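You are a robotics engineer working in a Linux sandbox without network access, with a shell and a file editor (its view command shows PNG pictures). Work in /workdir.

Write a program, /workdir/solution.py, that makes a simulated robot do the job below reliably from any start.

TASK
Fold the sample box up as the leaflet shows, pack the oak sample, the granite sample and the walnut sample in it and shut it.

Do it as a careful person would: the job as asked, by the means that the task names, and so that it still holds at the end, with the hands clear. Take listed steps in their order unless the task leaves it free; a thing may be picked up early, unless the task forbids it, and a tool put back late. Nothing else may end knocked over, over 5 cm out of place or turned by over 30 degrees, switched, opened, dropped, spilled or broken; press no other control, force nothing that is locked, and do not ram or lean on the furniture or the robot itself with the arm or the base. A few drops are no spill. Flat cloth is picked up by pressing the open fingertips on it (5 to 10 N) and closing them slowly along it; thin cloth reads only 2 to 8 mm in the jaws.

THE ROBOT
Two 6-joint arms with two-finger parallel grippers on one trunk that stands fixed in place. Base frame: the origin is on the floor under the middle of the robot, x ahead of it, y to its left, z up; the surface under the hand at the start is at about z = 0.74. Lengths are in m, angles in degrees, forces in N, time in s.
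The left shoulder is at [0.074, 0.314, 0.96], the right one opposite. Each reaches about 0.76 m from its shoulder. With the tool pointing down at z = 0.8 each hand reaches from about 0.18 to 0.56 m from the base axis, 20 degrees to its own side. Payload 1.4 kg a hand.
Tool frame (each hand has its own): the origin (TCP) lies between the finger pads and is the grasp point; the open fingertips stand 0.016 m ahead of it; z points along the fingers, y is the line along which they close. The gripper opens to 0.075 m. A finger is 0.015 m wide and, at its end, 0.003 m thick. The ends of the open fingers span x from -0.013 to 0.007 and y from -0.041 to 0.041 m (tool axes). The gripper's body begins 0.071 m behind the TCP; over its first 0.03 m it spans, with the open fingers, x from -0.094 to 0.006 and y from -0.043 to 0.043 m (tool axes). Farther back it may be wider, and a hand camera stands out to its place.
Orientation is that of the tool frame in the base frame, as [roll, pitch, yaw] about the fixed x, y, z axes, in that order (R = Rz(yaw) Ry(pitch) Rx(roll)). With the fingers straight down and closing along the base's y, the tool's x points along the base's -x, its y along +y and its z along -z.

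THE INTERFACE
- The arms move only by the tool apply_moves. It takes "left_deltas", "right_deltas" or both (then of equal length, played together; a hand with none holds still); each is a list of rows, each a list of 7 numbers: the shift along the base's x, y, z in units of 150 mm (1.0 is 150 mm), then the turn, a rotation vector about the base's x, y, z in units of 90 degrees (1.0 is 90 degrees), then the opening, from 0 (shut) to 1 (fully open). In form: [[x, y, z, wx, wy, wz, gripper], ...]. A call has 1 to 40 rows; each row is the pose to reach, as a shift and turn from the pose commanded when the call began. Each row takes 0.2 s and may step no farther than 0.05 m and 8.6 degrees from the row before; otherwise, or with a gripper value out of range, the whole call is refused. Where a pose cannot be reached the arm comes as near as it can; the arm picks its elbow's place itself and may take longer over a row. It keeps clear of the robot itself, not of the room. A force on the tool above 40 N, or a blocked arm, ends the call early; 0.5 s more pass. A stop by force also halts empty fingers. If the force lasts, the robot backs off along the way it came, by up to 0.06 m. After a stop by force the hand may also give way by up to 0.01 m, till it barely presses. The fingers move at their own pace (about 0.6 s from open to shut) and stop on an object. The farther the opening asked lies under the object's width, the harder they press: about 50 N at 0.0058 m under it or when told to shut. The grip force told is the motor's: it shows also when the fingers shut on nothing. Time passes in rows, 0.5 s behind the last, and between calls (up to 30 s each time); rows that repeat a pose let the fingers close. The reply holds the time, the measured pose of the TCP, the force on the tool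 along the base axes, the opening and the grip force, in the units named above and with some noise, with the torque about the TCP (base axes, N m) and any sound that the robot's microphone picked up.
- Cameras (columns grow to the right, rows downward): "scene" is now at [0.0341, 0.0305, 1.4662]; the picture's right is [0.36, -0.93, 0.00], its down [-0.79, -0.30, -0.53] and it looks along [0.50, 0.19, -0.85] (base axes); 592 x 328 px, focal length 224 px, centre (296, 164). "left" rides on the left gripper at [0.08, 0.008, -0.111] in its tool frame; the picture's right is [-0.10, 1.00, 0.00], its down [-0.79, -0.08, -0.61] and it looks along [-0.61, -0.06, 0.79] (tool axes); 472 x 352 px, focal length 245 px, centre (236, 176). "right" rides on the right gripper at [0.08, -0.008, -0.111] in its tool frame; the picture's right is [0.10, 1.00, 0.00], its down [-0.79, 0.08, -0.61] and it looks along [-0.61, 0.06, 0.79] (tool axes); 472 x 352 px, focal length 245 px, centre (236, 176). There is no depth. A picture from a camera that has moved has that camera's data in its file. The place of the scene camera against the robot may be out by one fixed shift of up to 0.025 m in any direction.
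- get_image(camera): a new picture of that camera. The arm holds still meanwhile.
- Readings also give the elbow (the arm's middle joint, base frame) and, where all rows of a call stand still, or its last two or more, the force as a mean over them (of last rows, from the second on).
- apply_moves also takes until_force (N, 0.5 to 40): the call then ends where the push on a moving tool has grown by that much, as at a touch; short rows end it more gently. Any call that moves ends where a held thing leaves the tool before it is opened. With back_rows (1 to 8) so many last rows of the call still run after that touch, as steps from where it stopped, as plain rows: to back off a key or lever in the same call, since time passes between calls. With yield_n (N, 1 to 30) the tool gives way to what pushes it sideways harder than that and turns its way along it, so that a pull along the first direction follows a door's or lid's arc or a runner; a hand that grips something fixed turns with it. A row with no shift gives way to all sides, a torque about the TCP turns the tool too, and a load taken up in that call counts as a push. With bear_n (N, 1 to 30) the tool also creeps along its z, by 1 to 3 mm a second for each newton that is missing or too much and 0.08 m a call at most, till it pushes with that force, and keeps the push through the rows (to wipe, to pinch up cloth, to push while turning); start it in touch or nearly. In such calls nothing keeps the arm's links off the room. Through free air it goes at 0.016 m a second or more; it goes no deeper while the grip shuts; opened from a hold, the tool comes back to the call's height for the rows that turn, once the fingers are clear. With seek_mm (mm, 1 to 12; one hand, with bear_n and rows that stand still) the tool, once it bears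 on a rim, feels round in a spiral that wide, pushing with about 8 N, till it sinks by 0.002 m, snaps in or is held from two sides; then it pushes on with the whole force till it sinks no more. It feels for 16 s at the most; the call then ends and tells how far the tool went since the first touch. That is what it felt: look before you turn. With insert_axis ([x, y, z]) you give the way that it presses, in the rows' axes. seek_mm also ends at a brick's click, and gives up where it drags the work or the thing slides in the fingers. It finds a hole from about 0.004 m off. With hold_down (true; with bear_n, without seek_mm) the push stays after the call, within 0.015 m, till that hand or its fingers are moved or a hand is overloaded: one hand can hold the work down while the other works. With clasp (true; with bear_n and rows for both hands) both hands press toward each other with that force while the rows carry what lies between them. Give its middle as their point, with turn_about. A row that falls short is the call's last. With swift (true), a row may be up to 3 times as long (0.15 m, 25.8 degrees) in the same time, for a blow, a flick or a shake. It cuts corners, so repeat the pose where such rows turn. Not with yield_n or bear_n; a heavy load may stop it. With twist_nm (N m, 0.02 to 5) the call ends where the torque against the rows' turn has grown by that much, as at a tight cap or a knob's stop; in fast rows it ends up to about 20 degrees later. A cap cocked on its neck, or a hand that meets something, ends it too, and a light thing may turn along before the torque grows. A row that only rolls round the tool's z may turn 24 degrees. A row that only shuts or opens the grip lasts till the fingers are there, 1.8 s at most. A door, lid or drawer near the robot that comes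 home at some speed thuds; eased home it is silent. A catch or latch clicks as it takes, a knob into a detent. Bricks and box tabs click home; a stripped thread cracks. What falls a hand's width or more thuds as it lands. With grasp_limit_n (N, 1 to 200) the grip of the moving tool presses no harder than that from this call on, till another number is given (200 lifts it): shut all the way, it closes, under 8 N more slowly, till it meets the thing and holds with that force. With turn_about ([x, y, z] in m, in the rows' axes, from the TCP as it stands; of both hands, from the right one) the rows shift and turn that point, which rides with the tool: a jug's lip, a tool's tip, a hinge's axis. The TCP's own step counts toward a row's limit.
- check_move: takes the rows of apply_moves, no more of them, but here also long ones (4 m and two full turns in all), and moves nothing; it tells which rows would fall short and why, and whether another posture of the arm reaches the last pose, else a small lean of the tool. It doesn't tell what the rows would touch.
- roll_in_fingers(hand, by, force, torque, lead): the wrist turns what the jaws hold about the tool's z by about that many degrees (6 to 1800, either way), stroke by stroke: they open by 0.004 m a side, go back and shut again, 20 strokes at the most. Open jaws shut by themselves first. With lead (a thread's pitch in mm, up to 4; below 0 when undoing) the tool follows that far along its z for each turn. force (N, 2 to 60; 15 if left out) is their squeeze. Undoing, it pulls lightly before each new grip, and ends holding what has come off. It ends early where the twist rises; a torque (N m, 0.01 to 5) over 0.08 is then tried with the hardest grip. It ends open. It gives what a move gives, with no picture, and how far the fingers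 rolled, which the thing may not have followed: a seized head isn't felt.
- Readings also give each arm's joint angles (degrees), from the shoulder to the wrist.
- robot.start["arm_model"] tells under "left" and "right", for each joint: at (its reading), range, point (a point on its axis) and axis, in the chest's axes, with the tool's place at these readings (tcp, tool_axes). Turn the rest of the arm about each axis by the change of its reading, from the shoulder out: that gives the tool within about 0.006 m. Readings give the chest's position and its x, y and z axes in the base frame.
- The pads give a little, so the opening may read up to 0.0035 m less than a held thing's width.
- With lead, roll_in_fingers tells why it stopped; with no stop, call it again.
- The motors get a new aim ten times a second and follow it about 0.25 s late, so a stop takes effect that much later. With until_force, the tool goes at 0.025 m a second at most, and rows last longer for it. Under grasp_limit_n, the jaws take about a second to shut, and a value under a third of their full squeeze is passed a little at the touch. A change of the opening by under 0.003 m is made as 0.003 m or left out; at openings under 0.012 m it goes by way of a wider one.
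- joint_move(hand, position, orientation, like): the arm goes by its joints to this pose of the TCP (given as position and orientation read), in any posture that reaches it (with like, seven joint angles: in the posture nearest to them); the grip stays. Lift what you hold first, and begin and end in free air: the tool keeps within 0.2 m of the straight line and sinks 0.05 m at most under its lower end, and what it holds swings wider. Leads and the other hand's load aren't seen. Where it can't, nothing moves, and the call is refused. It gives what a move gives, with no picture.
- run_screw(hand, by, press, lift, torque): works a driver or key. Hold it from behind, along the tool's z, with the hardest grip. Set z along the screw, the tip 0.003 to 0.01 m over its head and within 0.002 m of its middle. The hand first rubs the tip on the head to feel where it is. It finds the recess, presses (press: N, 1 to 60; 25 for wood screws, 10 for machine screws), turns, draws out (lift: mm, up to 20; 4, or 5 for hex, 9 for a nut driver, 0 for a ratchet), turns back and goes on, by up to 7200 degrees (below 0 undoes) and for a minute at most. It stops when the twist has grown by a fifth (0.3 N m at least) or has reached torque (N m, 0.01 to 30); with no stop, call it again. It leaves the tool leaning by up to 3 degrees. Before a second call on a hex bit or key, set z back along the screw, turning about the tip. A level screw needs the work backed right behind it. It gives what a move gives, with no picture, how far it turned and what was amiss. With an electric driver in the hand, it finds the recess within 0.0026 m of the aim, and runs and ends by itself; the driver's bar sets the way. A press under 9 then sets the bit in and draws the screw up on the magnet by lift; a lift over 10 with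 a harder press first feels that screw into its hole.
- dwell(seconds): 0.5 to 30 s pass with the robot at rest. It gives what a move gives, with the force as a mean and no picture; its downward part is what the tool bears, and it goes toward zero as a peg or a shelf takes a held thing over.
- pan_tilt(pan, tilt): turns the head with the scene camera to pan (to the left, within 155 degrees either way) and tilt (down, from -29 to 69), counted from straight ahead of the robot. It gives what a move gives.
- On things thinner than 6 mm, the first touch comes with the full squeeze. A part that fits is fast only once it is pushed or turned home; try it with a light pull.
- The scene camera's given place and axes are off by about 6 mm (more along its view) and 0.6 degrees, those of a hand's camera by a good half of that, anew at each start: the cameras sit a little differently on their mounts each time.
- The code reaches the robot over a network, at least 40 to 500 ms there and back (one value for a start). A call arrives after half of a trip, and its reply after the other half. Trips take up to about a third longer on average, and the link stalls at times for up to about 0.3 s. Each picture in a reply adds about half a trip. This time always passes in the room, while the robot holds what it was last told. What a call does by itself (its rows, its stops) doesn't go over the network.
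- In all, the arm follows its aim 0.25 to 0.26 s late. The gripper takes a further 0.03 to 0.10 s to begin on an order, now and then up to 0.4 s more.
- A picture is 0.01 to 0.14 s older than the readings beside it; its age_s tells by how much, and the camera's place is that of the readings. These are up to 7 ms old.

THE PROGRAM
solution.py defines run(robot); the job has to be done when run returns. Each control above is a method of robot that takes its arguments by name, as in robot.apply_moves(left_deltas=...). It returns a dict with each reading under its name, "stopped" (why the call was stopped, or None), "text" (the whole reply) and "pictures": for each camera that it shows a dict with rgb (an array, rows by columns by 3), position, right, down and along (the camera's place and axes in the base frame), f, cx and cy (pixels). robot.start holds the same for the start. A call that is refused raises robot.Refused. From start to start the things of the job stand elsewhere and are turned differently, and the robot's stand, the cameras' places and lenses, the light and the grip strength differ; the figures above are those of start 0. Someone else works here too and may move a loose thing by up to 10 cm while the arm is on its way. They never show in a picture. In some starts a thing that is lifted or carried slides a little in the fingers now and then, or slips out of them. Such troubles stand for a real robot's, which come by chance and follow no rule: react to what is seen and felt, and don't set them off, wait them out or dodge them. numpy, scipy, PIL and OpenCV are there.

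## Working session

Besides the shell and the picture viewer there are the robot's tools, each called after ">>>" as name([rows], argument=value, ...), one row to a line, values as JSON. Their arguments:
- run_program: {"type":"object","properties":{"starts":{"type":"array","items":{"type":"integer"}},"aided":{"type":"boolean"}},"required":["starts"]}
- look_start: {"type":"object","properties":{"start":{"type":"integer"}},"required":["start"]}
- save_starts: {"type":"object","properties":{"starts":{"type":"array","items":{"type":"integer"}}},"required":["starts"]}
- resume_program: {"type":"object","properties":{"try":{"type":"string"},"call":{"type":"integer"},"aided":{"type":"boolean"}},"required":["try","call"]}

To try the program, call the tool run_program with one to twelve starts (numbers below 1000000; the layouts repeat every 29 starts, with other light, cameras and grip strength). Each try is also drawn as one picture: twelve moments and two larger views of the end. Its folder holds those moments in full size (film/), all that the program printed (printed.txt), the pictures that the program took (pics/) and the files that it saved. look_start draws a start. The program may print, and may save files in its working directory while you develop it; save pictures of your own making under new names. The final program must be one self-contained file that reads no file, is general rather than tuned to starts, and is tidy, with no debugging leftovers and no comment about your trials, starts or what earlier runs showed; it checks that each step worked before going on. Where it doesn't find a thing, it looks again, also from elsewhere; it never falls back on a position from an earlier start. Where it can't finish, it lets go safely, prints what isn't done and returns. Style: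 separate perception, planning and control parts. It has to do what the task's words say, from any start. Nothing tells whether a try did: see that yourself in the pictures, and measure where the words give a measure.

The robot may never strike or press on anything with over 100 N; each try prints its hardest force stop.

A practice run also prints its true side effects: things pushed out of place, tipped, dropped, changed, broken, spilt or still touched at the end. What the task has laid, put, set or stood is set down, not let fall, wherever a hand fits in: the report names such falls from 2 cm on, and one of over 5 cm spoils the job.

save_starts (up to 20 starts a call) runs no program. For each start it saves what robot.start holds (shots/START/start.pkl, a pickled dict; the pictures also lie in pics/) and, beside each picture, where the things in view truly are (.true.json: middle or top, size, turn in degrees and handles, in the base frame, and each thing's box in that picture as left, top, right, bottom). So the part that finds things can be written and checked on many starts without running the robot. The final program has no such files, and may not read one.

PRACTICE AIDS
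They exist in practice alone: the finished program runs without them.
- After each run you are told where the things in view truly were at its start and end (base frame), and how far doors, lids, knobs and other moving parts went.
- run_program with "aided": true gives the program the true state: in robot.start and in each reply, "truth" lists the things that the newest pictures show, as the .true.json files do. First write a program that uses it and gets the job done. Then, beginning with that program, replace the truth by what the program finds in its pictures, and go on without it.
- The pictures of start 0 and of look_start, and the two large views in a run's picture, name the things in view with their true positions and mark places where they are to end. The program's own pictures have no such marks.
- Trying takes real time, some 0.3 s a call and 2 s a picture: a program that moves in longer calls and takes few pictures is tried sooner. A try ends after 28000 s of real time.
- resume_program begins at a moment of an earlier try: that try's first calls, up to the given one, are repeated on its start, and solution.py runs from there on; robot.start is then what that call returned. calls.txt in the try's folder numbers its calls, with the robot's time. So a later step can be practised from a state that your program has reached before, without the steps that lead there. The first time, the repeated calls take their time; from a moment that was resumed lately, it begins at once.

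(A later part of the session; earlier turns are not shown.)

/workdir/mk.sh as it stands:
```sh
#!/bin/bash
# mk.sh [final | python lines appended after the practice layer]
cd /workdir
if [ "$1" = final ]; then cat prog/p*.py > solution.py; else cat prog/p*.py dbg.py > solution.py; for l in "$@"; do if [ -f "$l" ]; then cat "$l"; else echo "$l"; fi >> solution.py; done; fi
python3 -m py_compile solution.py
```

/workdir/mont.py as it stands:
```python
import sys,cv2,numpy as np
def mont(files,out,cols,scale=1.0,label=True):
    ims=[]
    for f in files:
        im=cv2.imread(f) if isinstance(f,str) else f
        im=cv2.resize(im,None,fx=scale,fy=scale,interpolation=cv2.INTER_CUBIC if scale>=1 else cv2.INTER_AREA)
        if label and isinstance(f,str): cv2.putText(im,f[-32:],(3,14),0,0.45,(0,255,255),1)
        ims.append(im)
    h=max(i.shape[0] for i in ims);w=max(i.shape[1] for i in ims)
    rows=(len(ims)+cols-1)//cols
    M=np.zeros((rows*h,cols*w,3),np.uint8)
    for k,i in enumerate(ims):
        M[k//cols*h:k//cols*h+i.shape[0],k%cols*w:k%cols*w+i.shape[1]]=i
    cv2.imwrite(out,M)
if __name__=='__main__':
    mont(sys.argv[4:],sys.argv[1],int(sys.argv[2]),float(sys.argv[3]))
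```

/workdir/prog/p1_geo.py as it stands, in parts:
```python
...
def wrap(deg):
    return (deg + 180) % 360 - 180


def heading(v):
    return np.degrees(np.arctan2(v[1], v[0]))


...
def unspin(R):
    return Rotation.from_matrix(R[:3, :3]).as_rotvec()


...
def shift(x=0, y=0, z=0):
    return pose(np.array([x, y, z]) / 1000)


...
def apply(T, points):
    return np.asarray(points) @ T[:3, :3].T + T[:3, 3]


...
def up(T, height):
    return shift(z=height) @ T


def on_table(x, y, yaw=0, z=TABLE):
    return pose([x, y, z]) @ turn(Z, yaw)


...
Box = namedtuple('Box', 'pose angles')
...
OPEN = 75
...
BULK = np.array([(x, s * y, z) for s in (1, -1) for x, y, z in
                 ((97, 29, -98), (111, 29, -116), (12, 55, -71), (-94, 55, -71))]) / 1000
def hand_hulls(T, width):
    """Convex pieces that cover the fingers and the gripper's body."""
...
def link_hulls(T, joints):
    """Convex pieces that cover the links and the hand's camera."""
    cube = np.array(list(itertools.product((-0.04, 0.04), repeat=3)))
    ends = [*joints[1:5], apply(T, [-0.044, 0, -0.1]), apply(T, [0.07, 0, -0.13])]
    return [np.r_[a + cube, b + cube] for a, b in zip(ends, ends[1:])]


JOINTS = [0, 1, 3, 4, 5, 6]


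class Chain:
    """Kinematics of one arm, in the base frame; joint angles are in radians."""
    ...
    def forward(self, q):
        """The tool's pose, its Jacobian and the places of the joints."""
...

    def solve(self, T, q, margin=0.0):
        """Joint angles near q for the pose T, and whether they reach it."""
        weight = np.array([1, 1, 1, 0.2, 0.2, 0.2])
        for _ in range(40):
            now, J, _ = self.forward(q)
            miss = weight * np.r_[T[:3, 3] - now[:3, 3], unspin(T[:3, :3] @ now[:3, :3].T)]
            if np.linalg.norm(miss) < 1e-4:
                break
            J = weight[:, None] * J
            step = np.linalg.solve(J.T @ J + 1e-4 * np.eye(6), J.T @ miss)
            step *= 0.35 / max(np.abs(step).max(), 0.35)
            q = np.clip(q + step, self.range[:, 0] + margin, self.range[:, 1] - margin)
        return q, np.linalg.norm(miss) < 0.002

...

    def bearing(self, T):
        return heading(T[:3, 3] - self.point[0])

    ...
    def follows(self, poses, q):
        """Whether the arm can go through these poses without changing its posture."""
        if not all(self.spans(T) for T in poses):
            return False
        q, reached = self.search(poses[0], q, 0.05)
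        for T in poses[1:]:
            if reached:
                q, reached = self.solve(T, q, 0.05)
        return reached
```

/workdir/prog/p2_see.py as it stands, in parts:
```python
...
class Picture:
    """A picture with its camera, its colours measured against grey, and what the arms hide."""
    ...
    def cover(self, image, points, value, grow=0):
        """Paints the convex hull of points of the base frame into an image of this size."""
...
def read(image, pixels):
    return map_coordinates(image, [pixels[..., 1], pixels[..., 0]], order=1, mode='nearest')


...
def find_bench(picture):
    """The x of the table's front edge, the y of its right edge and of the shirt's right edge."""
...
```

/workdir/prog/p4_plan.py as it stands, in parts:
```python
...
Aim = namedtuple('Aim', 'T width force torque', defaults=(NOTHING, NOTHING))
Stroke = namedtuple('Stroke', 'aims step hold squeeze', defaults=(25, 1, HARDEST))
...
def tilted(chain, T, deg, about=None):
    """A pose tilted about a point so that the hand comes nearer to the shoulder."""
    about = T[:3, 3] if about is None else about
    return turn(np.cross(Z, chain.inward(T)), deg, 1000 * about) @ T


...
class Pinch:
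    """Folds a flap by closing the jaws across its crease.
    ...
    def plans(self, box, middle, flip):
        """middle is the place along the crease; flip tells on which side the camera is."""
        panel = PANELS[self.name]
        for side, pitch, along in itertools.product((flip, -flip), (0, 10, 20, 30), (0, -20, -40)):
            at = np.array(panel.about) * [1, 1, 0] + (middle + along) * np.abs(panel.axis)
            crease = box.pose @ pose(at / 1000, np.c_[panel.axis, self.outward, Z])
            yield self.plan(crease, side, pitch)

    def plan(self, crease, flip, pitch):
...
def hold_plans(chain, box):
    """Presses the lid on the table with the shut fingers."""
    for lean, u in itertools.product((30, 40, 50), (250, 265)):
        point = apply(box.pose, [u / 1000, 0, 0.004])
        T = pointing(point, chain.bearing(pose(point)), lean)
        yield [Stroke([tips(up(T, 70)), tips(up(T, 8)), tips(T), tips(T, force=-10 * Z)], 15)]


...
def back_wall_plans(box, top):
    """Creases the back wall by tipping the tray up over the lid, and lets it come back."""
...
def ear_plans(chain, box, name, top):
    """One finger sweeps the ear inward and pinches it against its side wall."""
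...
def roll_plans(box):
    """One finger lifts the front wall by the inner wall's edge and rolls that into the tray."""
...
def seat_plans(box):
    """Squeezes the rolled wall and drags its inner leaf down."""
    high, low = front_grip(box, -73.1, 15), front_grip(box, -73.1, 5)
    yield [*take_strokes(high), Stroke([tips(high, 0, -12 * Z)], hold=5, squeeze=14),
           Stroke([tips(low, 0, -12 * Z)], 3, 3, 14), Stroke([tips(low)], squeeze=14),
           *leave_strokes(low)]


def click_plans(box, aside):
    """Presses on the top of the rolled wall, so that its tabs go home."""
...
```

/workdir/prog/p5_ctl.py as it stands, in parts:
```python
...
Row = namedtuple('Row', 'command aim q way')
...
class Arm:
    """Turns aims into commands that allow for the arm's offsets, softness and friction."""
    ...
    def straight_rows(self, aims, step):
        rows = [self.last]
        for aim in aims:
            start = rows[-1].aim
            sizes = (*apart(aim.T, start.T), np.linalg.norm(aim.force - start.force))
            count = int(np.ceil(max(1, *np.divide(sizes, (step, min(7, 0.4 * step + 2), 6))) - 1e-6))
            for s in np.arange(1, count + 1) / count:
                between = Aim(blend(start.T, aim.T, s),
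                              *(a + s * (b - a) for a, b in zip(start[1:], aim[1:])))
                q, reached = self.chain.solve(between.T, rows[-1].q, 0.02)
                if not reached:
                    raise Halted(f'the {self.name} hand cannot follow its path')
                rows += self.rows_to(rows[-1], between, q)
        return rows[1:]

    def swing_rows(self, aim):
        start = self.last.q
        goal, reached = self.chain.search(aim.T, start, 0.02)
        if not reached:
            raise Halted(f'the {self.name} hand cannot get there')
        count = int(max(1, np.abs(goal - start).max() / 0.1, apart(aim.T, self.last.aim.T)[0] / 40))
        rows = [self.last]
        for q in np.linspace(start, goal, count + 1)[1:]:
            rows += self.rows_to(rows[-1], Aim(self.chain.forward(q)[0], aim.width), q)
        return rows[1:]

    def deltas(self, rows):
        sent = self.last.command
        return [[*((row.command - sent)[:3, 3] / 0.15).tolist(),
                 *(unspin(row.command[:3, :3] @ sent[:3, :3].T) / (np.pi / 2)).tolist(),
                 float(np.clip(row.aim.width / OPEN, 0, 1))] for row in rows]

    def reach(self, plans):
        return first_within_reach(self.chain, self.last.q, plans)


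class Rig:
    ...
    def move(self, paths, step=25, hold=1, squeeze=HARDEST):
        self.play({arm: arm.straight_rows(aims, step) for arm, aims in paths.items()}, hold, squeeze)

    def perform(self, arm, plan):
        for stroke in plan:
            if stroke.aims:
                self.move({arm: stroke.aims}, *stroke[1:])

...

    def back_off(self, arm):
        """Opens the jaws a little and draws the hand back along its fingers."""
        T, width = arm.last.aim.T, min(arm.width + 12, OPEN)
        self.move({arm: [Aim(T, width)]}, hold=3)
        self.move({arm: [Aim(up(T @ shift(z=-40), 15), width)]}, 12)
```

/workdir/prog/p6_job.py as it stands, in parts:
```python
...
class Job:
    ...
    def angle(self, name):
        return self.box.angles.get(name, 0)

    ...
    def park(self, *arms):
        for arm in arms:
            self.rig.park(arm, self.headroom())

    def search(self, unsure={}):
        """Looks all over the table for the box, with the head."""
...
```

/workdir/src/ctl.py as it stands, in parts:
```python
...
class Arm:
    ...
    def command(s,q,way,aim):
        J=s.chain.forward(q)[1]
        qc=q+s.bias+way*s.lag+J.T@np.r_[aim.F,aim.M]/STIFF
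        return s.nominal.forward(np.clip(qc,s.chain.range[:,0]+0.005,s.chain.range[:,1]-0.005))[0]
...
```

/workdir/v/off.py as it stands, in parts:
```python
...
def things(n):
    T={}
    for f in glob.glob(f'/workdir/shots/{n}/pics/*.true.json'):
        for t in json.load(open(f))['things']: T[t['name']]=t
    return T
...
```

```bash
cd /workdir; cat runs/067_start17/log.txt | cut -c1-200; cat v/off.py; cat last.sh
```

```text
[0] STEP 0 finding the blank 0s
[4]   track 284 0.94 0.1s
[4] search at 0.475 -0.140 -30 off [ 25.2 -10.7] -0.3 t0
[25] calibration 10 [-0.1 -0.4  1.1  2.7  0.1  2.1  1.8 -0.3 -0.7  0.  -0.  -0.  -1.9 -0.8  7.7 -0.4 -0.  -0.1]
[27]   track 278 0.92 0.1s
[27] search at 0.475 -0.140 -30 off [ 25.2 -10.6] -0.2 t0
[27] bench [ 234. -422.   66.] gauge [-13.   -0.3] head [-27.7  12.6  -6.3]
[27] STEP 1 folding up the far side 45s
[27] pinch ('side', -1) 0->50 anchor 18
[31]   hover 83 0.94 [ 0.3 -0.8 -0.4]
[32]     r tip [  -3 -127   -4] err [-3 -4 -5] [-1  0  0] F [ 0  4 25] w74/75 
[33]     r tip [  -3 -122   -3] err [-2 -4 -4] [-1  0  0] F [-3 -7 23] w65/55 
[34]     r tip [  -1 -112   14] err [-1 -3 -7] [ 0  0 -1] F [-2 -6 19] w50/49 
[35]     r tip [   2 -126   68] err [ 2 -5 -1] [0 0 0] F [ 0  0 -2] w75/75 
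[40]   track 420 0.94 0.2s
[40] look at 0.439 -0.127 -30 off [-0.1  1. ] -0.5 t0 S- 15/17
[40] pinch ('side', -1) 15->65 anchor 23
[44]   hover 82 0.93 [ 0.1 -1.2 -0.3]
[45]     r tip [  -3 -122   -3] err [-3 -4 -6] [-1  0  0] F [ 1  2 26] w75/75 
[46]     r tip [  -2 -115   -2] err [-2  0 -5] [0 0 0] F [-1 -6 24] w69/58 
[47]     r tip [   0 -103   13] err [ 0  1 -7] [ 0 -1  0] F [-2 -6 22] w50/48 
[48]     r tip [   0 -119   64] err [ 0 -2 -3] [0 0 0] F [ 0  0 -1] w75/75 
[53]   track 412 0.94 0.2s
[53] look at 0.446 -0.119 -31 off [0.8 0.7] 0.2 t0 S- 27/29
[53] pinch ('side', -1) 27->132 anchor 26
[57]   hover 80 0.87 [ 0.2 -1.2 -0.3]
[58]     r tip [  -4 -119   -2] err [-3 -5 -5] [-1  0  0] F [-1  0 24] w74/75 
[59]     r tip [  -4 -112   -1] err [-3  0 -4] [0 0 0] F [-2 -7 22] w67/59 
[60]     r tip [ -2 -93   9] err [-2  2 -7] [ 0  0 -1] F [-2 -9 20] w33/34 
[61]     r tip [ -2 -85   5] err [-2 -2 -4] [ 0  0 -1] F [ 1 -7 22] w17/17 
[62]     r tip [   0 -111   74] err [ 1 -1  0] [0 0 0] F [-2  0 -2] w75/75 
[67]   track 409 0.92 0.6s
[67] look at 0.447 -0.119 -31 off [1.8 0.6] 0.2 t0 S- 63/64
[67] pinch ('side', -1) 63->157 anchor 48
[71]   hover 77 0.99 [-0.6 -1.1 -0.3]
[72]     r tip [ -4 -96  -3] err [-3 -4 -6] [-1  1  0] F [ 0  1 24] w74/75 
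[73]     r tip [ -4 -85  -2] err [-2  5 -5] [1 1 0] F [-1 -8 23] w59/59 
[74] says: stopped in row 23 (right hand): the force on the tool passed its limit at 40 N (the readings are from after the stop); the commanded pose is now the measured one
[75] TROUBLE the right hand cannot follow its path ['fold_far_side:1401', 'fold_flap:1390', 'work:1306', 'back_off:1199', 'move:1159', 'straight_rows:1077']
[75] GAVE UP in 1 the right hand cannot follow its path
"""offline helpers for stored films"""
import pickle,glob,json,time,sys
for f in sorted(glob.glob('/workdir/prog/p[1-5]*.py')): exec(open(f).read())
from mont import mont
np.set_printoptions(precision=3,suppress=True,linewidth=170)
TRUE={'front':'front wall','top':'wall top','inner':'inner wall','back':'back wall','lid':'lid','tuck':'lid flap',**{(k,s):f"{'left' if s>0 else 'right'} {n}" for s in (1,-1) for k,n in (('side','side'),('front ear','front ear'),('back ear','back ear'),('wing','lid wing'))}}
def things(n):
    T={}
    for f in glob.glob(f'/workdir/shots/{n}/pics/*.true.json'):
        for t in json.load(open(f))['things']: T[t['name']]=t
    return T
def oldpic(e,grey=None):
    p=Picture(e['raw'],grey);p.T=e['T'];p.rgb=e['raw']['rgb']
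    for nm,(T,w,J) in zip(('left','right'),e['hands']):
        for h in hand_hulls(T,w*1000)+([] if nm==e['cam'] else link_hulls(T,J)): p.cover(p.free,h,0,3)
    if e['cam']=='scene': p.spread=np.array([2]*3+[.2]*3)
    return p
def drawn(p,box,T=None,flip=True):
    im=p.rgb[...,::-1].copy();im=(255*(im/255.)**.8).astype('u1');im=cv2.resize(im,None,fx=2,fy=2)
    e=visible_edges(p,p.T if T is None else T,box,ALL_PANELS);d,ok=misses(p,e,2)
    for x,o,dd in zip(e.pixel,ok,d): cv2.circle(im,tuple(np.round(x*2+.5).astype(int)),2,(0,255,0) if o and abs(dd)<1.2 else (0,0,255),-1)
    return im[::-1,::-1].copy() if im.shape[1]<1000 else im[:,120:1064].copy()
def film(r): return pickle.load(open(glob.glob(f'/workdir/runs/{r}*/film.pkl')[0],'rb'))
def pic(e):
    p=oldpic(e,e['grey']);p.q,p.mount=e['q'],e['mount'];return p
def truth(e): return {t['name']:t for t in e['truth'] or []}
def true_angles(e): T=truth(e);return {k:T['sample box '+n]['now'] for k,n in TRUE.items() if 'sample box '+n in T}
#!/bin/bash
# montage of the pictures of the last run: last.sh cols scale [skip]
cd /workdir; R=${RUN:-$(ls -d runs/* | tail -1)}; echo $R
python3 - <<P
import glob,cv2,numpy as np
from mont import mont
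fs=[f for f in sorted(glob.glob('$R/pics/*.png')) if not f.split('/')[-1].startswith('000')]
fs=fs[${3:-0}:][:${4:-12}]
ims=[]
for f in fs:
    i=cv2.imread(f)
    if 'scene' not in f: i=i[::-1,::-1]
    else: i=i[:,60:532]
    i=(255*(i/255.)**0.75).astype('u1').copy()
    cv2.putText(i,f.split('/')[-1][:-4],(3,14),0,0.5,(0,255,255),1);ims.append(i)
mont(ims,'v/a.png',${1:-3},${2:-1.2})
P
```

```bash
cd /workdir; ls runs/067_start17; tail -5 runs/067_start17/calls.txt | cut -c1-600; cat > v/st.py <<'E'
"""load a checkpointed job offline"""
import pickle,glob,io,sys
for f in sorted(glob.glob('/workdir/prog/p*.py')): exec(open(f).read())
np.set_printoptions(precision=1,suppress=True,linewidth=170)
def states(r): return pickle.load(open(glob.glob(f'/workdir/runs/{r}*/states.pkl')[0],'rb'))
def load(r,n):
    class Loader(pickle.Unpickler):
        def persistent_load(s,i): return None if i=='robot' else globals()[i]
    return Loader(io.BytesIO(states(r)[n][0])).load()
E
cat > v/t8.py <<'E'
exec(open('/workdir/v/st.py').read())
for r,n,name,top,mid,flip in (('067_start2',108,('side',1),157,0,1),('067_start17',67,('side',-1),157,0,-1)):
    j=load(r,n);a=j.right;p=Pinch(name,j.angle(name),top);plan=a.reach(p.plans(j.box,mid,flip))
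    print(np.degrees(a.chain.range).T)
    q=a.chain.search(plan[0].aims[0].T,a.last.q)[0];a.last=Row(a.nominal.forward(q)[0],plan[0].aims[0],q,np.zeros(6))
    for st in plan:
        if not st.aims: continue
        rows=a.straight_rows(st.aims,st.step);print('--',len(rows))
        for i,row in enumerate(rows):
            qq=a.nominal.solve(row.command,row.q)[0]
            if r.endswith('17') and len(rows)>18 or i==len(rows)-1: print(i+1,np.degrees(row.q),np.degrees(qq),row.command[:3,3]*1000,round(row.aim.width),row.aim.force)
        a.last=rows[-1]
E
python3 v/t8.py
```

```text
calls.txt
film
film.pkl
film.png
log.txt
pics
printed.txt
solution.py
states.pkl
71 138.3 s get_image
72 141.9 s apply_moves
73 143.9 s apply_moves
74 149.0 s apply_moves
75 150.4 s apply_moves
[[-148.  -88.    2.  -88.    2. -118.]
 [ 173.  118.  175.   88.  178.  118.]]
-- 14
14 [ -20.2   15.   149.4   15.3   90.1 -112. ] [ -20.2   20.2  153.1   21.7   86.1 -111.8] [ 192.6 -380.5  733. ] 75 [  0.   0. -26.]
-- 4
4 [ -19.8   15.5  148.5   15.7   90.1 -111.7] [ -19.1   19.9  149.6   16.1   84.3 -112.2] [ 246.8 -390.4  734.3] 55 [  5.  -0. -26.]
-- 12
12 [ -13.    40.8  109.8   62.9   97.9 -103. ] [ -12.3   44.9  109.1   46.    92.2 -106.7] [ 340.9 -411.4  724.9] 49 [  5.  -0. -23.]
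-- 14
14 [ -15.8   16.5  126.4   54.5   95.3 -107.1] [ -16.1   15.8  125.9   54.9   94.9 -107.6] [ 271.3 -419.6  829. ] 75 [0. 0. 0.]
[[-148.  -88.    2.  -88.    2. -118.]
 [ 173.  118.  175.   88.  178.  118.]]
-- 14
14 [ 12.3  40.7 102.1  33.8  89.9  40.8] [ 12.3  48.1 106.1  32.5  97.7  40.8] [ 367.4 -226.4  704.9] 75 [  0.   0. -26.]
-- 3
3 [ 12.5  40.9 101.7  34.   89.9  41. ] [ 13.7  47.8 103.7  28.5  94.   42.7] [ 399.1 -198.8  709. ] 59 [  2.6   4.3 -26. ]
-- 21
1 [ 13.1  41.7 100.   35.9  90.9  41.6] [ 14.3  48.5 101.9  29.9  95.   43.5] [ 402.2 -196.8  709.2] 57 [  2.6   4.3 -26. ]
2 [13.7 42.5 98.4 37.6 91.8 42.2] [ 14.9  49.3 100.3  31.1  95.5  44.2] [ 405.9 -192.9  709.2] 56 [  2.6   4.3 -26. ]
3 [14.3 43.4 96.5 39.7 92.9 42.9] [15.5 50.2 98.3 32.3 95.9 45.1] [ 410.  -188.7  709. ] 55 [  2.6   4.3 -26. ]
4 [15.3 45.1 93.2 43.5 94.8 44. ] [16.5 51.9 94.9 34.8 97.  46.6] [ 416.3 -182.5  708.6] 55 [  2.6   4.3 -26. ]
5 [16.3 47.  89.6 47.3 96.7 45.2] [17.5 53.8 91.3 37.3 98.  48.1] [ 422.7 -176.   707.6] 55 [  2.6   4.3 -26. ]
6 [17.3 49.  85.9 51.2 98.4 46.5] [18.4 55.9 87.4 39.8 98.9 49.6] [ 429.  -169.4  706.1] 55 [  2.6   4.3 -26. ]
7 [ 18.2  51.3  81.9  55.3 100.1  47.7] [19.3 58.1 83.4 42.4 99.8 51.2] [ 435.3 -162.6  703.9] 54 [  2.6   4.3 -26. ]
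8 [ 19.1  53.8  77.7  59.5 101.7  49. ] [ 20.2  60.6  79.   45.1 100.7  52.8] [ 441.3 -155.9  701.1] 52 [  2.6   4.3 -26. ]
9 [ 20.   56.7  72.8  63.9 103.2  50.5] [ 21.2  63.4  74.   48.2 101.5  54.5] [ 448.  -147.6  697.9] 50 [  2.6   4.3 -25.7]
10 [ 20.8  59.7  67.9  68.4 104.7  51.8] [ 22.   66.2  68.9  51.6 102.3  56. ] [ 453.2 -141.2  695.7] 47 [  2.6   4.3 -24.9]
11 [ 21.6  62.9  62.6  73.1 106.1  53.2] [ 22.7  69.3  63.4  55.3 103.2  57.6] [ 457.7 -135.3  693. ] 45 [  2.6   4.3 -24.2]
12 [ 22.3  66.5  56.7  78.2 107.4  54.7] [ 23.5  72.7  57.3  59.5 104.1  59.2] [ 461.4 -129.9  690. ] 42 [  2.6   4.3 -23.5]
13 [ 22.8  69.5  51.7  82.1 108.3  55.7] [ 24.   75.5  52.2  62.8 104.7  60.3] [ 464.  -125.8  687.2] 39 [  2.6   4.3 -23. ]
14 [ 22.9  69.8  51.1  82.3 108.2  55.8] [ 24.1  75.9  51.6  62.9 104.5  60.4] [ 464.9 -124.   686.4] 36 [  2.6   4.3 -23. ]
15 [ 23.   70.2  50.6  82.5 108.2  55.9] [ 24.1  76.2  51.1  62.9 104.2  60.4] [ 465.9 -122.2  685.6] 34 [  2.6   4.3 -23. ]
16 [ 23.1  70.5  50.1  82.8 108.2  55.9] [ 24.2  76.5  50.5  63.  104.   60.5] [ 466.8 -120.5  684.9] 32 [  2.6   4.3 -23. ]
17 [ 23.1  70.8  49.5  83.  108.1  56. ] [ 24.3  76.8  50.   63.  103.8  60.6] [ 467.8 -118.7  684.1] 30 [  2.6   4.3 -23. ]
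18 [ 23.2  71.2  49.   83.2 108.1  56.1] [ 24.3  77.2  49.4  63.1 103.6  60.6] [ 468.8 -116.9  683.4] 27 [  2.6   4.3 -23. ]
19 [ 23.3  71.6  48.3  83.5 108.1  56.1] [ 24.4  77.6  48.8  63.4 103.5  60.6] [ 468.6 -116.5  682.4] 25 [  2.4   4.  -23. ]
20 [ 23.4  72.   47.6  83.8 108.   56.2] [ 24.4  78.1  48.1  63.9 103.5  60.6] [ 467.9 -116.8  681.4] 22 [  2.2   3.6 -23. ]
21 [ 23.4  72.5  46.9  84.1 108.   56.3] [ 24.4  78.6  47.4  64.5 103.5  60.6] [ 467.2 -116.9  680.3] 19 [  1.9   3.3 -23. ]
-- 14
14 [14.2 36.9 93.1 50.4 93.7 42.8] [13.9 36.2 92.7 50.8 93.3 42.3] [ 417.8 -191.   824.2] 75 [0. 0. 0.]
```

View /workdir/runs/067_start17/film.png

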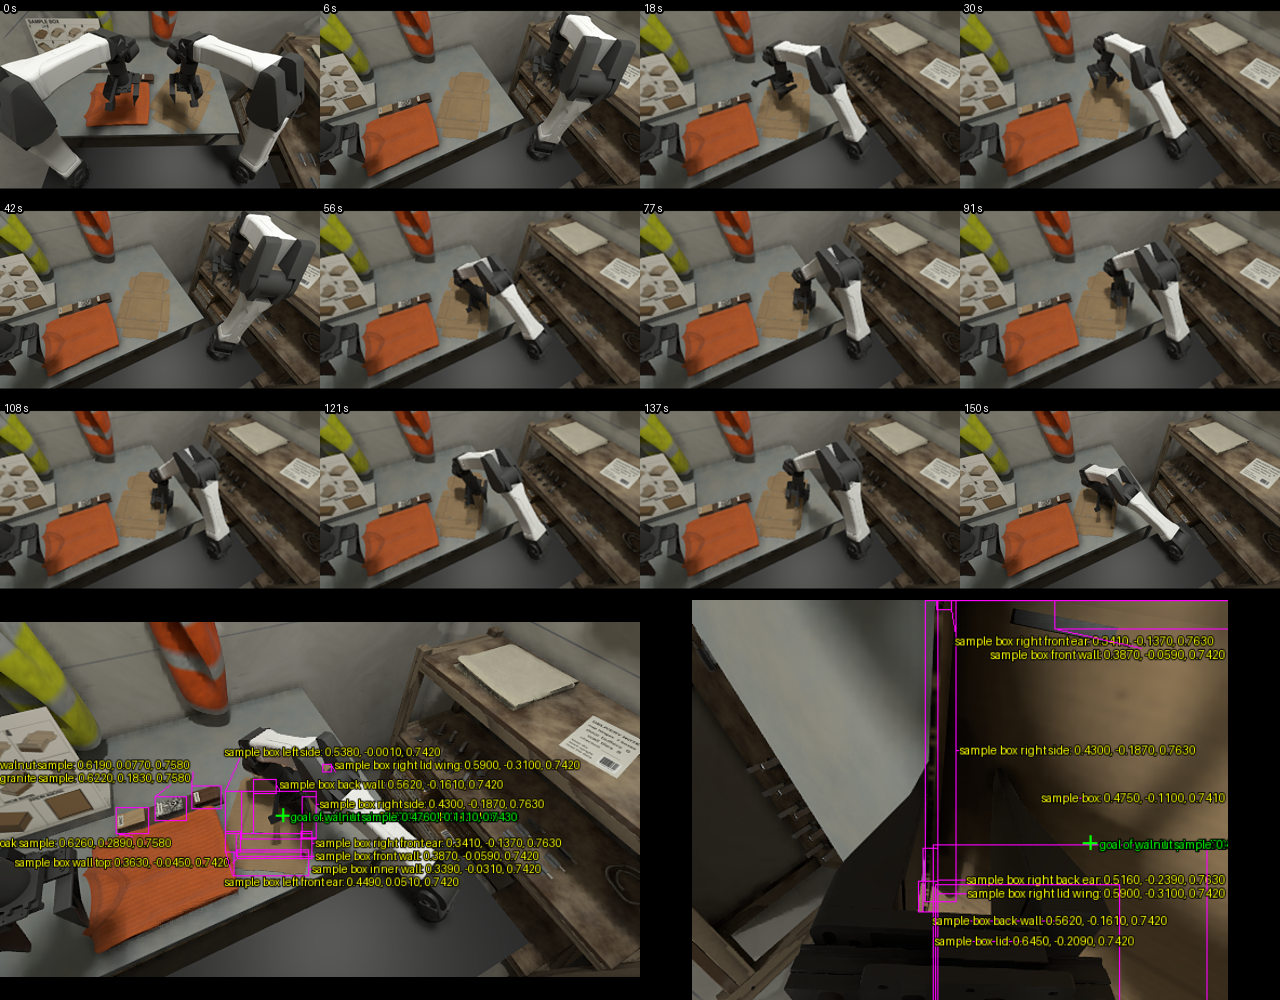

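```bash
cd /workdir; python3 - <<'E'
import re
s=open('prog/p1_geo.py').read()
s=s.replace('''JOINTS = [0, 1, 3, 4, 5, 6]
''','''JOINTS = [0, 1, 3, 4, 5, 6]
# What a plan leaves free of each joint's range, at its lower and its upper end.
JOINT_ROOM = np.radians([[3, 3], [3, 3], [3, 30], [8, 8], [3, 3], [3, 3]])
''')
old=s[s.index("    def solve(self, T, q, margin=0.0):"):s.index("    def bearing(self, T):")]
new='''    def solve(self, T, q, room=0.0):
        """Joint angles near q for the pose T, and whether they reach it."""
        weight, limits = np.array([1, 1, 1, 0.2, 0.2, 0.2]), self.range + np.multiply(room, [1, -1])
        for _ in range(40):
            q = np.clip(q, *limits.T)
            now, J, _ = self.forward(q)
            miss = weight * np.r_[T[:3, 3] - now[:3, 3], unspin(T[:3, :3] @ now[:3, :3].T)]
            if np.linalg.norm(miss) < 1e-4:
                break
            J = weight[:, None] * J
            step = np.linalg.solve(J.T @ J + 1e-4 * np.eye(6), J.T @ miss)
            q = q + step * 0.35 / max(np.abs(step).max(), 0.35)
        return np.clip(q, *limits.T), np.linalg.norm(miss) < 0.002

    def search(self, T, q, room=0.0):
        """As solve, but also from other postures."""
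        facing = heading(T[:3, 3] - 0.2 * T[:3, 2] - self.point[0])
        postures = ([20, 80, 70, 90, 0], [50, 60, 10, 90, 0], [20, 100, 40, 50, -60],
                    [20, 100, 40, 130, 60])
        for seed in [q] + [np.radians([facing, *rest]) for rest in postures]:
            q, reached = self.solve(T, seed, room)
            if reached:
                break
        return q, reached

'''
s=s.replace(old,new)
s=s.replace("self.search(poses[0], q, 0.05)","self.search(poses[0], q, JOINT_ROOM)").replace("self.solve(T, q, 0.05)","self.solve(T, q, JOINT_ROOM)")
open('prog/p1_geo.py','w').write(s)
s=open('prog/p5_ctl.py').read()
s=s.replace("self.chain.solve(between.T, rows[-1].q, 0.02)","self.chain.solve(between.T, rows[-1].q)")
s=s.replace("self.chain.search(aim.T, start, 0.02)","self.chain.search(aim.T, start)")
old=s[s.index("    def back_off(self, arm):"):]
new='''    def back_off(self, arm):
        """Opens the jaws a little and draws the hand back along its fingers, or else upward."""
        T, width = arm.last.aim.T, min(arm.width + 12, OPEN)
        self.move({arm: [Aim(T, width)]}, hold=3)
        ways = [up(T @ shift(z=-40), 15), up(T, 40)]
        ways += [tilted(arm.chain, up(T, 40), deg) for deg in (8, 16, 24)]
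        self.perform(arm, arm.reach([Stroke([Aim(way, width)], 12)] for way in ways))


'''
s=s.replace(old,new)
open('prog/p5_ctl.py','w').write(s)
E
cat > v/t9.py <<'E'
exec(open('/workdir/v/st.py').read())
j=load('067_start2',108);R,L=j.right,j.left
def idx(arm,plans):
    for i,plan in enumerate(plans):
        if arm.chain.follows([a.T for st in plan for a in st.aims],arm.last.q): return i
    return '-'
sides={('side',1):85,('side',-1):85}
for x in (.39,.41,.425,.44):
  for y in (-.47,-.37,-.27):
    B=on_table(x,y,90);b=Box(B,{});o=[]
    for s in (1,-1):
        o.append([idx(R,Pinch(('side',s),a,157).plans(b,0,s)) for a in (0,18,30,70,82)])
    b=Box(B,sides);o.append([idx(R,ear_plans(R.chain,b,(k,s),160)) for k in ('front ear','back ear') for s in (1,-1)])
    o.append([idx(L,hold_plans(L.chain,b)),idx(R,roll_plans(b)),idx(R,seat_plans(b)),idx(R,click_plans(b,0)),idx(R,back_wall_plans(b,92))])
    for s in (1,-1): o.append([idx(R,Pinch(('wing',s),a,166).plans(b,208,s)) for a in (0,20,65,85)])
    o.append([idx(R,Pinch('tuck',a,120).plans(b,30,1)) for a in (0,20,40)])
    print(x,y,*[''.join(f'{v:>3}' for v in r)+' |' for r in o])
E
time python3 v/t9.py
```

```text
0.39 -0.47  12 12 12 12 12 |   0  0  0  0  0 |   0  4  -  0 |   0  -  0  0 18 |   0  0  0  0 |   0  0  0  0 |   0  0  0 |
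0.39 -0.37  12  4  2  0  0 |   0  0  0  0  0 |   0  1  -  0 |   0  0  0  0  7 |   0  0  0  0 |   0  0  0  0 |   0  0  0 |
0.39 -0.27  21  0  0  0  0 |   0  0  0  0  0 |   -  0  0  1 |   0  0  0  0  6 |   0  0  2  0 |   2  0  0  0 |   0  0  0 |
0.41 -0.47  12 12 12 15 15 |   0  0  0  0  0 |   0  5  -  0 |   0  -  0  0  - |   0  0  0  0 |   0  0  0  0 |   0  0  0 |
0.41 -0.37   2  0  0  0  0 |   0  0  0  0  0 |   0  2  0  0 |   0  0  0  0 12 |   0  0  0  0 |   0  0  0  0 |   0  0  0 |
0.41 -0.27   0  0  0  0  0 |   0  0  0  0  0 |   0  1  0  2 |   0  0  0  0  6 |   0  2  4  2 |   5  2  0  0 |   0  0  0 |
0.425 -0.47  12 12 12 15  0 |   0  0  0  0  0 |   0  -  -  1 |   0  -  0  0  - |   0  0  0  0 |   0  0  0  0 |   0  0  0 |
0.425 -0.37   0  0  0  0  0 |   0  0  0  0  0 |   0  3  0  1 |   0  0  0  0 12 |   0  0  2  0 |   0  0  0  0 |   0  0  0 |
0.425 -0.27   0  0  0  0  0 |   0  0  0  0  0 |   0  1  0  2 |   0  0  0  0  6 |   0  3  6  3 |   7  5  2  0 |   0  0  0 |
0.44 -0.47  12 12 15 18 18 |  21  0  0  0  0 |   0  -  0  1 |   0  -  0  0  - |   0  0  1  0 |   0  0  0  0 |   0  0  0 |
0.44 -0.37   0  0  0  0 18 |   0  0  0  0  0 |   0  4  0  2 |   0  0  0  0  - |   0  1  6  0 |   4  0  0  0 |   0  0  0 |
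0.44 -0.27   0  0  0  0  - |   0  0  0  0  0 |   0  2  0  3 |   0  0  0  0  - |   1  5  6  5 |  10  7  4  2 |   0  0  0 |
real	0m30.535s
user	0m30.389s
sys	0m0.077s
```

```bash
cd /workdir; cat > v/t9.py <<'E'
exec(open('/workdir/v/st.py').read())
j=load('067_start2',108);R,L=j.right,j.left
ROOM=JOINT_ROOM.copy();JOINT_ROOM[:]=.05
def idx(name,arm,plans):
    for i,plan in enumerate(plans):
        P=[a.T for st in plan for a in st.aims]
        if arm.chain.follows(P,arm.last.q):
            q=arm.chain.search(P[0],arm.last.q,JOINT_ROOM)[0];Q=[]
            for T in P: q=arm.chain.solve(T,q,JOINT_ROOM)[0];Q.append(np.degrees(q))
            Q=np.array(Q);return f"{name}#{i} e{Q[:,2].min():.0f}..{Q[:,2].max():.0f} p{Q[:,3].min():.0f}..{Q[:,3].max():.0f} r{Q[:,5].min():.0f}..{Q[:,5].max():.0f}"
    return name+' -'
sides={('side',1):85,('side',-1):85}
for x,y in ((.39,-.47),(.36,-.47),(.39,-.42),(.39,-.37),(.39,-.27),(.41,-.27)):
    B=on_table(x,y,90);b=Box(B,{});o=[]
    o+=[idx(f'near{a}',R,Pinch(('side',1),a,157).plans(b,0,1)) for a in (0,30,82)]
    b=Box(B,sides);o+=[idx(k[0]+'e'+str(s),R,ear_plans(R.chain,b,(k,s),160)) for k in ('front ear','back ear') for s in (1,-1)]
    o+=[idx('roll',R,roll_plans(b)),idx('back',R,back_wall_plans(b,92))]
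    print(x,y,' | '.join(o))
E
time python3 v/t9.py; cat exp/lay.py | head -30
```

```text
0.39 -0.47 near0#12 e93..129 p24..68 r41..59 | near30#12 e84..125 p28..71 r44..61 | near82#12 e73..118 p31..78 r48..62 | fe1#0 e99..118 p33..49 r28..39 | fe-1#4 e41..82 p41..65 r52..58 | be1#0 e140..154 p19..36 r-113..-93 | be-1#0 e63..83 p56..72 r-103..-92 | roll - | back#14 e48..66 p63..83 r-109..-65
0.36 -0.47 near0#12 e101..134 p22..63 r37..56 | near30#12 e93..131 p26..66 r40..58 | near82#12 e84..124 p28..72 r45..61 | fe1#0 e103..123 p31..47 r24..35 | fe-1#3 e46..84 p43..67 r50..56 | be1#1 e151..164 p14..35 r-115..-92 | be-1#0 e76..94 p51..65 r-103..-92 | roll - | back#14 e65..79 p58..75 r-111..-63
0.39 -0.42 near0#0 e109..149 p16..63 r-112..-103 | near30#0 e101..144 p20..66 r-111..-102 | near82#0 e91..136 p24..71 r-108..-101 | fe1#0 e112..127 p28..44 r32..45 | fe-1#3 e48..84 p44..66 r56..63 | be1#0 e141..152 p20..36 r-101..-78 | be-1#0 e62..84 p56..72 r-96..-86 | roll#0 e44..103 p33..73 r-51..-29 | back#8 e57..77 p59..81 r-114..-68
0.39 -0.37 near0#0 e111..152 p14..63 r-99..-96 | near30#0 e103..147 p19..65 r-98..-95 | near82#0 e93..138 p23..71 r-97..-95 | fe1#0 e122..135 p25..40 r37..53 | fe-1#1 e38..77 p55..79 r61..69 | be1#0 e139..148 p21..37 r-88..-65 | be-1#0 e58..83 p56..74 r-90..-80 | roll#0 e69..109 p29..59 r-47..-22 | back#4 e59..80 p57..81 r-113..-60
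0.39 -0.27 near0#0 e109..149 p16..63 r-81..-71 | near30#0 e101..144 p20..66 r-81..-73 | near82#0 e91..136 p24..71 r-82..-75 | fe1#0 e136..146 p21..37 r53..74 | fe-1#0 e52..81 p57..76 r72..81 | be1#0 e128..140 p23..39 r-64..-46 | be-1#0 e36..75 p60..84 r-77..-68 | roll#0 e98..123 p22..41 r-36..-7 | back#6 e65..84 p53..73 r-104..-66
0.41 -0.27 near0#0 e103..144 p17..66 r-81..-73 | near30#0 e94..139 p22..69 r-82..-74 | near82#0 e83..131 p26..75 r-83..-77 | fe1#0 e132..141 p23..38 r56..75 | fe-1#0 e37..73 p61..84 r72..81 | be1#0 e124..136 p25..39 r-66..-49 | be-1#2 e50..82 p49..70 r-78..-69 | roll#0 e93..118 p23..42 r-34..-7 | back#6 e59..76 p56..75 r-103..-68
import json,glob,numpy as np
LAY={}
for n in range(29):
    T={}
    for f in glob.glob(f'/workdir/shots/{n}/**/*.true.json',recursive=True):
        j=json.load(open(f));j=j if isinstance(j,list) else j.get('things',j)
        for t in j: T[t['name']]=t
    sh=[t for k,t in T.items() if 'shirt' in k];S=[T[k+' sample'] for k in ('oak','granite','walnut') if k+' sample' in T]
    c=T['granite sample']['centre'];a=np.radians((T['granite sample']['yaw']+90)%180-90);d=np.array([-np.sin(a),np.cos(a)])
    end=np.array(c[:2])-.15*d;b=T['sample box']
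    LAY[n]=dict(shirt=sh[0]['centre'] if sh else None,end=end,mid=c[:2],box=b['centre'][:2],yaw=b['yaw']+90,byaw=np.degrees(a))
if __name__=='__main__':
    for n,l in LAY.items(): print(n,'shirt',l['shirt'] and l['shirt'][:2],'board end',l['end'].round(2),round(l['byaw']),'box',np.round(l['box'],2),l['yaw'])
real	0m7.500s
user	0m7.469s
sys	0m0.109s
```

```bash
cd /workdir; cat > v/t10.py <<'E'
exec(open('/workdir/v/off.py').read())
out=[]
for n in range(29):
    st=pickle.load(open(f'/workdir/shots/{n}/start.pkl','rb'));T=things(n)
    p=Picture(st['pictures']['scene'])
    arms=[Arm(k,st) for k in ('left','right')]
    for a in arms:
        for h in hand_hulls(a.T,75)+link_hulls(a.T,a.joints): p.cover(p.free,h,0,6)
    b=find_bench(p);sh=[t for k,t in T.items() if 'shirt' in k];B=T['sample box'];g=T['granite sample']
    out.append((sh[0]['centre'][1] if sh else 9,n,b and np.round(np.array(b)*1000),np.round(np.array(B['centre'][:2])*1000),wrap(B['yaw']+90),np.round(np.array(g['centre'][:2])*1000),g['yaw'],sh and sh[0]['centre'][0]))
for o in sorted(out,key=lambda o:o[0]): print(*o)
E
python3 v/t10.py
```

```text
0.073 1 None [ 466. -300.] -12.0 [680.  25.] -180.0 0.437
0.073 2 None [ 454. -297.] -36.0 [661.  29.] -178.0 0.437
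0.073 11 None [ 440. -333.] 9.0 [534.  42.] -2.0 0.337
0.073 13 None [ 405. -342.] 9.0 [569.  22.] -174.0 0.337
0.073 16 None [ 463. -272.] -19.0 [570.  70.] -180.0 0.387
0.073 21 None [ 445. -369.] -23.0 [532.  88.] -179.0 0.337
0.123 15 None [ 410. -218.] -8.0 [574.  81.] -172.0 0.337
0.123 26 None [ 397. -270.] -2.0 [589.  82.] -170.0 0.337
0.173 3 None [ 443. -255.] -20.0 [549. 121.] 178.0 0.337
0.173 4 None [ 455. -202.] 10.0 [583. 134.] -178.0 0.387
0.173 6 None [ 398. -187.] -25.0 [569. 166.] -180.0 0.387
0.173 8 None [ 413. -183.] -18.0 [538. 169.] -177.0 0.337
0.173 12 None [ 447. -271.] -19.0 [557. 121.] 178.0 0.337
0.173 18 None [ 494. -195.] -35.0 [583. 159.] -174.0 0.387
0.173 27 None [ 412. -265.] -11.0 [590. 123.] -180.0 0.337
0.223 0 None [408. -82.] -7.0 [586. 281.] 175.0 0.387
0.223 10 None [ 401. -206.] -25.0 [581. 174.] 173.0 0.337
0.223 17 None [ 450. -129.] -30.0 [622. 183.] 178.0 0.437
0.223 22 None [ 400. -203.] -37.0 [576. 176.] 168.0 0.337
9 5 None [ 338. -361.] 10.0 [528. -22.] 179.0 []
9 7 None [ 418. -229.] -24.0 [654.  40.] -179.0 []
9 9 None [ 320. -207.] -7.0 [579. 117.] 18.0 []
9 14 None [ 374. -258.] -22.0 [568.  29.] 170.0 []
9 19 None [ 313. -259.] -17.0 [557.  33.] 177.0 []
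9 20 None [ 422. -232.] -19.0 [570. 114.] 179.0 []
9 23 None [ 447. -277.] 1.0 [539.  75.] 179.0 []
9 24 None [ 377. -146.] -29.0 [580. 124.] -179.0 []
9 25 None [ 430. -274.] 6.0 [561.  78.] 178.0 []
9 28 None [ 447. -283.] 2.0 [528. 142.] -179.0 []
```

```bash
cd /workdir; cat > exp/x2.py <<'E'
STOP=0
def EXTRA(job):
    R=job.right;job.park(R);rng=np.random.default_rng(0);out=[];t0=time.time()
    while len(out)<260 and time.time()-t0<300:
        q=np.radians([rng.uniform(-45,25),rng.uniform(5,35),rng.uniform(140,168),rng.uniform(8,45),rng.uniform(80,100),rng.uniform(-115,115)])
        T=R.nominal.forward(q)[0]
        if not .715<T[2,3]<.81 or T[2,2]>-.95: continue
        r=job.rig.robot.check_move(right_deltas=R.deltas([Row(T,Aim(T,75),q,0)]))
        out.append((q,T,r['text']))
    pickle.dump(out,open('checks.pkl','wb'));print(len(out),out[0][2][:400])
E
./mk.sh exp/x2.py
```

```text
(no output)
```

>>> run_program(starts=[2])

```text
start 2: the program ran to its end; ended at 30 s after 263 calls; force stops 0; side effects: none; picture: runs/068_start2/film.png
truly, at the start (base frame, m): sample box middle [0.454, -0.297, 0.741], turned -126.0 degrees; oak sample middle [0.657, 0.135, 0.758], turned -178.0 degrees; sample box inside top [0.456, -0.298, 0.743], turned -126.0 degrees; granite sample middle [0.661, 0.029, 0.758], turned -178.0 degrees; walnut sample middle [0.665, -0.077, 0.758], turned -178.0 degrees; orange work t-shirt middle [0.437, 0.073, 0.751], its own corners (two of the hem, then the upper outer ends) [[0.392, 0.23, 0.749], [0.484, 0.23, 0.75], [0.537, 0.128, 0.75], [0.336, 0.128, 0.75]], the middle of its top edge [0.437, 0.256, 0.742], 28% lying open; sample box inner wall middle [0.328, -0.204, 0.741], turned to -0.0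 degrees (shut 90.0, open 0.0); sample box wall top middle [0.35, -0.22, 0.741], turned to -0.0 degrees (shut 90.0, open 0.0); sample box front wall middle [0.373, -0.236, 0.741], turned to -0.0 degrees (shut 90.0, open 0.0); sample box right front ear middle [0.297, -0.337, 0.741], turned to -0.0 degrees (shut 90.0, open 0.0); sample box left front ear middle [0.447, -0.134, 0.741], turned to -0.0 degrees (shut 90.0, open 0.0); sample box right side middle [0.379, -0.398, 0.741], turned to 0.0 degrees (shut 90.0, open 0.0); sample box left side middle [0.529, -0.195, 0.741], turned to 0.0 degrees (shut 90.0, open 0.0); sample box back wall middle [0.536, -0.357, 0.741], turned to -0.0 degrees (shut 90.0, open 0.0); sample box right back ear middle [0.461, -0.458, 0.741], turned to 0.0 degrees (shut 90.0, open 0.0); sample box left back ear middle [0.61, -0.255, 0.741], turned to 0.0 degrees (shut 90.0, open 0.0)
truly, at the end (base frame, m): sample box middle [0.454, -0.297, 0.741], turned -126.0 degrees; oak sample middle [0.657, 0.135, 0.758], turned -178.0 degrees; sample box inside top [0.456, -0.298, 0.743], turned -126.0 degrees; granite sample middle [0.661, 0.029, 0.758], turned -178.0 degrees; walnut sample middle [0.665, -0.077, 0.758], turned -178.0 degrees; sample box right side middle [0.379, -0.398, 0.741], turned to 0.0 degrees (shut 90.0, open 0.0); sample box right front ear middle [0.297, -0.337, 0.741], turned to -0.0 degrees (shut 90.0, open 0.0); sample box right back ear middle [0.461, -0.458, 0.741], turned to 0.0 degrees (shut 90.0, open 0.0); sample box front wall middle [0.373, -0.236, 0.741], turned to -0.0 degrees (shut 90.0, open 0.0); sample box wall top middle [0.35, -0.22, 0.741], turned to -0.0 degrees (shut 90.0, open 0.0); sample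 box inner wall middle [0.328, -0.204, 0.741], turned to -0.0 degrees (shut 90.0, open 0.0); orange work t-shirt middle [0.437, 0.073, 0.751], its own corners (two of the hem, then the upper outer ends) [[0.392, 0.23, 0.749], [0.484, 0.23, 0.75], [0.537, 0.128, 0.75], [0.336, 0.128, 0.75]], the middle of its top edge [0.437, 0.256, 0.742], 28% lying open; sample box right lid wing middle [0.547, -0.509, 0.741], turned to 0.0 degrees (shut 90.0, open 0.0); sample box back wall middle [0.536, -0.357, 0.741], turned to -0.0 degrees (shut 90.0, open 0.0); sample box lid middle [0.613, -0.414, 0.741], turned to 0.0 degrees (shut 90.0, open 0.0)
truly, parts that move: sample box inner wall turns from 90 (shut) to 0 (open) degrees: -0 at the start, -0 to -0 on the way, -0 at the end; sample box wall top turns from 90 (shut) to 0 (open) degrees: -0 at the start, -0 to -0 on the way, -0 at the end; sample box front wall turns from 90 (shut) to 0 (open) degrees: -0 at the start, -0 to -0 on the way, -0 at the end; sample box right front ear turns from 90 (shut) to 0 (open) degrees: -0 at the start, -0 to -0 on the way, -0 at the end; sample box left front ear turns from 90 (shut) to 0 (open) degrees: -0 at the start, -0 to -0 on the way, -0 at the end; sample box right side turns from 90 (shut) to 0 (open) degrees: 0 at the start, 0 to 0 on the way, 0 at the end; sample box left side turns from 90 (shut) to 0 (open) degrees: 0 at the start, 0 to 0 on the way, 0 at the end; sample box back wall turns from 90 (shut) to 0 (open) degrees: -0 at the start, -0 to -0 on the way, -0 at the end
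260 right hand would fall short: row 1 (row 1: the arm would meet the robot's body; short by 0.135 m and 18.0 degrees; no clear posture reaches the last pose from here; it does with the tool turned by [-1.0, 15.0, -2.0] degrees about the base axes)
[3] DONE
 38s
```

```bash
cd /workdir; cat > v/t11.py <<'E'
exec(open('/workdir/v/st.py').read())
j=load('067_start2',108);R=j.right
O=pickle.load(open('runs/068_start2/checks.pkl','rb'));rows=[]
for q,T,t in O:
    bad='body' in t;P=R.nominal.forward(q)[2];base=P[0]
    r=lambda p:np.hypot(*(apply(T,p)-base)[...,:2].T)
    rows.append([bad,'short' in t,*np.degrees(q),1000*r([0,0,0]),1000*r([-.044,0,-.1]),1000*r(BULK).min(),1000*r([-.044,0,-.24]),T[2,3]*1000,1000*apply(T,BULK)[:,0].min(),1000*apply(T,[-.044,0,-.1])[0]])
A=np.array(rows);print(A[:,:2].sum(0))
for k,n in enumerate('q0 q1 q2 q3 q4 q5 rtcp rbody rbulk rwrist z xbulk xbody'.split()):
    v=A[:,k+2];b=A[:,0]>0;th=np.unique(v);e=[min(((v>t)!=b).sum(),((v<t)!=b).sum()) for t in th];print(n,'bad',v[b].min().round(),v[b].max().round(),'good',v[~b].min().round(),v[~b].max().round(),'best',th[np.argmin(e)].round(),min(e))
B=A[A[:,0]>0];print(B[np.argsort(B[:,4])][:14].round().astype(int));B=A[A[:,0]==0];print(B[np.argsort(-B[:,4])][:14].round().astype(int))
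E
python3 v/t11.py
```

```text
[138. 138.]
q0 bad -45.0 24.0 good -44.0 25.0 best -30.0 112
q1 bad 5.0 35.0 good 5.0 32.0 best 12.0 117
q2 bad 140.0 168.0 good 140.0 158.0 best 151.0 52
q3 bad 8.0 42.0 good 8.0 44.0 best 23.0 110
q4 bad 80.0 100.0 good 80.0 100.0 best 83.0 110
q5 bad -115.0 111.0 good -114.0 114.0 best -69.0 114
rtcp bad 44.0 223.0 good 128.0 293.0 best 178.0 45
rbody bad 96.0 252.0 good 176.0 276.0 best 191.0 34
rbulk bad 7.0 153.0 good 42.0 220.0 best 116.0 60
rwrist bad 135.0 252.0 good 174.0 253.0 best 203.0 57
z bad 715.0 801.0 good 716.0 810.0 best 766.0 84
xbulk bad -11.0 173.0 good 59.0 251.0 best 145.0 55
xbody bad 138.0 291.0 good 217.0 327.0 best 239.0 32
[[   1    1  -39   23  140   35   87  -55  156  209  126  251  765   73  223]
 [   1    1  -37   25  140   15   88  -28  214  252  111  252  737  105  263]
 [   1    1  -25   35  140   20   96  -41  162  214  121  251  719  105  251]
 [   1    1   10   28  142   17   99    8  176  230   77  246  731  133  288]
 [   1    1  -44   16  142   32   85   47  173  214  132  239  781  159  217]
 [   1    1    8   29  143   23   87   32  146  204   89  240  735  118  262]
 [   1    1  -38   28  144   20   86  -33  156  212   91  239  730   74  228]
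 [   1    1   15   26  144   12   83  -21  184  230   79  237  726  139  280]
 [   1    1  -31   16  145   29   88 -106  206  207  142  230  764  168  239]
 [   1    1  -38   15  145   36   93    1  119  189   53  228  785   77  206]
 [   1    1  -25   29  145   22   93   95  171  193  138  232  719  155  233]
 [   1    1  -19   19  146   21   84  -50  173  212  129  227  750  116  262]
 [   1    1  -14   15  146   34   80  -92  162  188  133  224  765  173  245]
 [   1    1  -44   17  146   30   97   56  145  192  110  225  763  124  192]]
[[  0   0  22   6 158   9  88 -43 178 194 103 174 762 147 239]
 [  0   0  -4  11 157   9  82 -78 185 188 128 180 747 178 248]
 [  0   0  18   5 157  12  97 106 215 192 135 177 766 192 244]
 [  0   0  10  10 156   9  84  45 178 195 113 184 758 105 250]
 [  0   0   0  15 156   9  91  82 186 188 134 187 741 186 248]
 [  0   0 -12  16 155   9  99 -66 188 193 128 192 750 132 246]
 [  0   0  21  11 154   9  83  88 222 205 160 191 765 159 248]
 [  0   0   5  16 154   8  96  96 208 198 148 194 740 203 258]
 [  0   0  -5  14 153  22  85 -95 166 176 126 197 749 176 236]
 [  0   0  12   9 153  16  97 -13 163 200  43 195 769 103 257]
 [  0   0 -12  11 152   9  94 112 251 218 156 198 764 202 272]
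 [  0   0  22  11 152  14  86 -39 176 205  97 199 758 148 249]
 [  0   0 -25  15 152  16  97 -23 151 193  57 202 755  79 232]
 [  0   0   7   8 152  23  84 101 205 192 130 197 778 190 249]]
```

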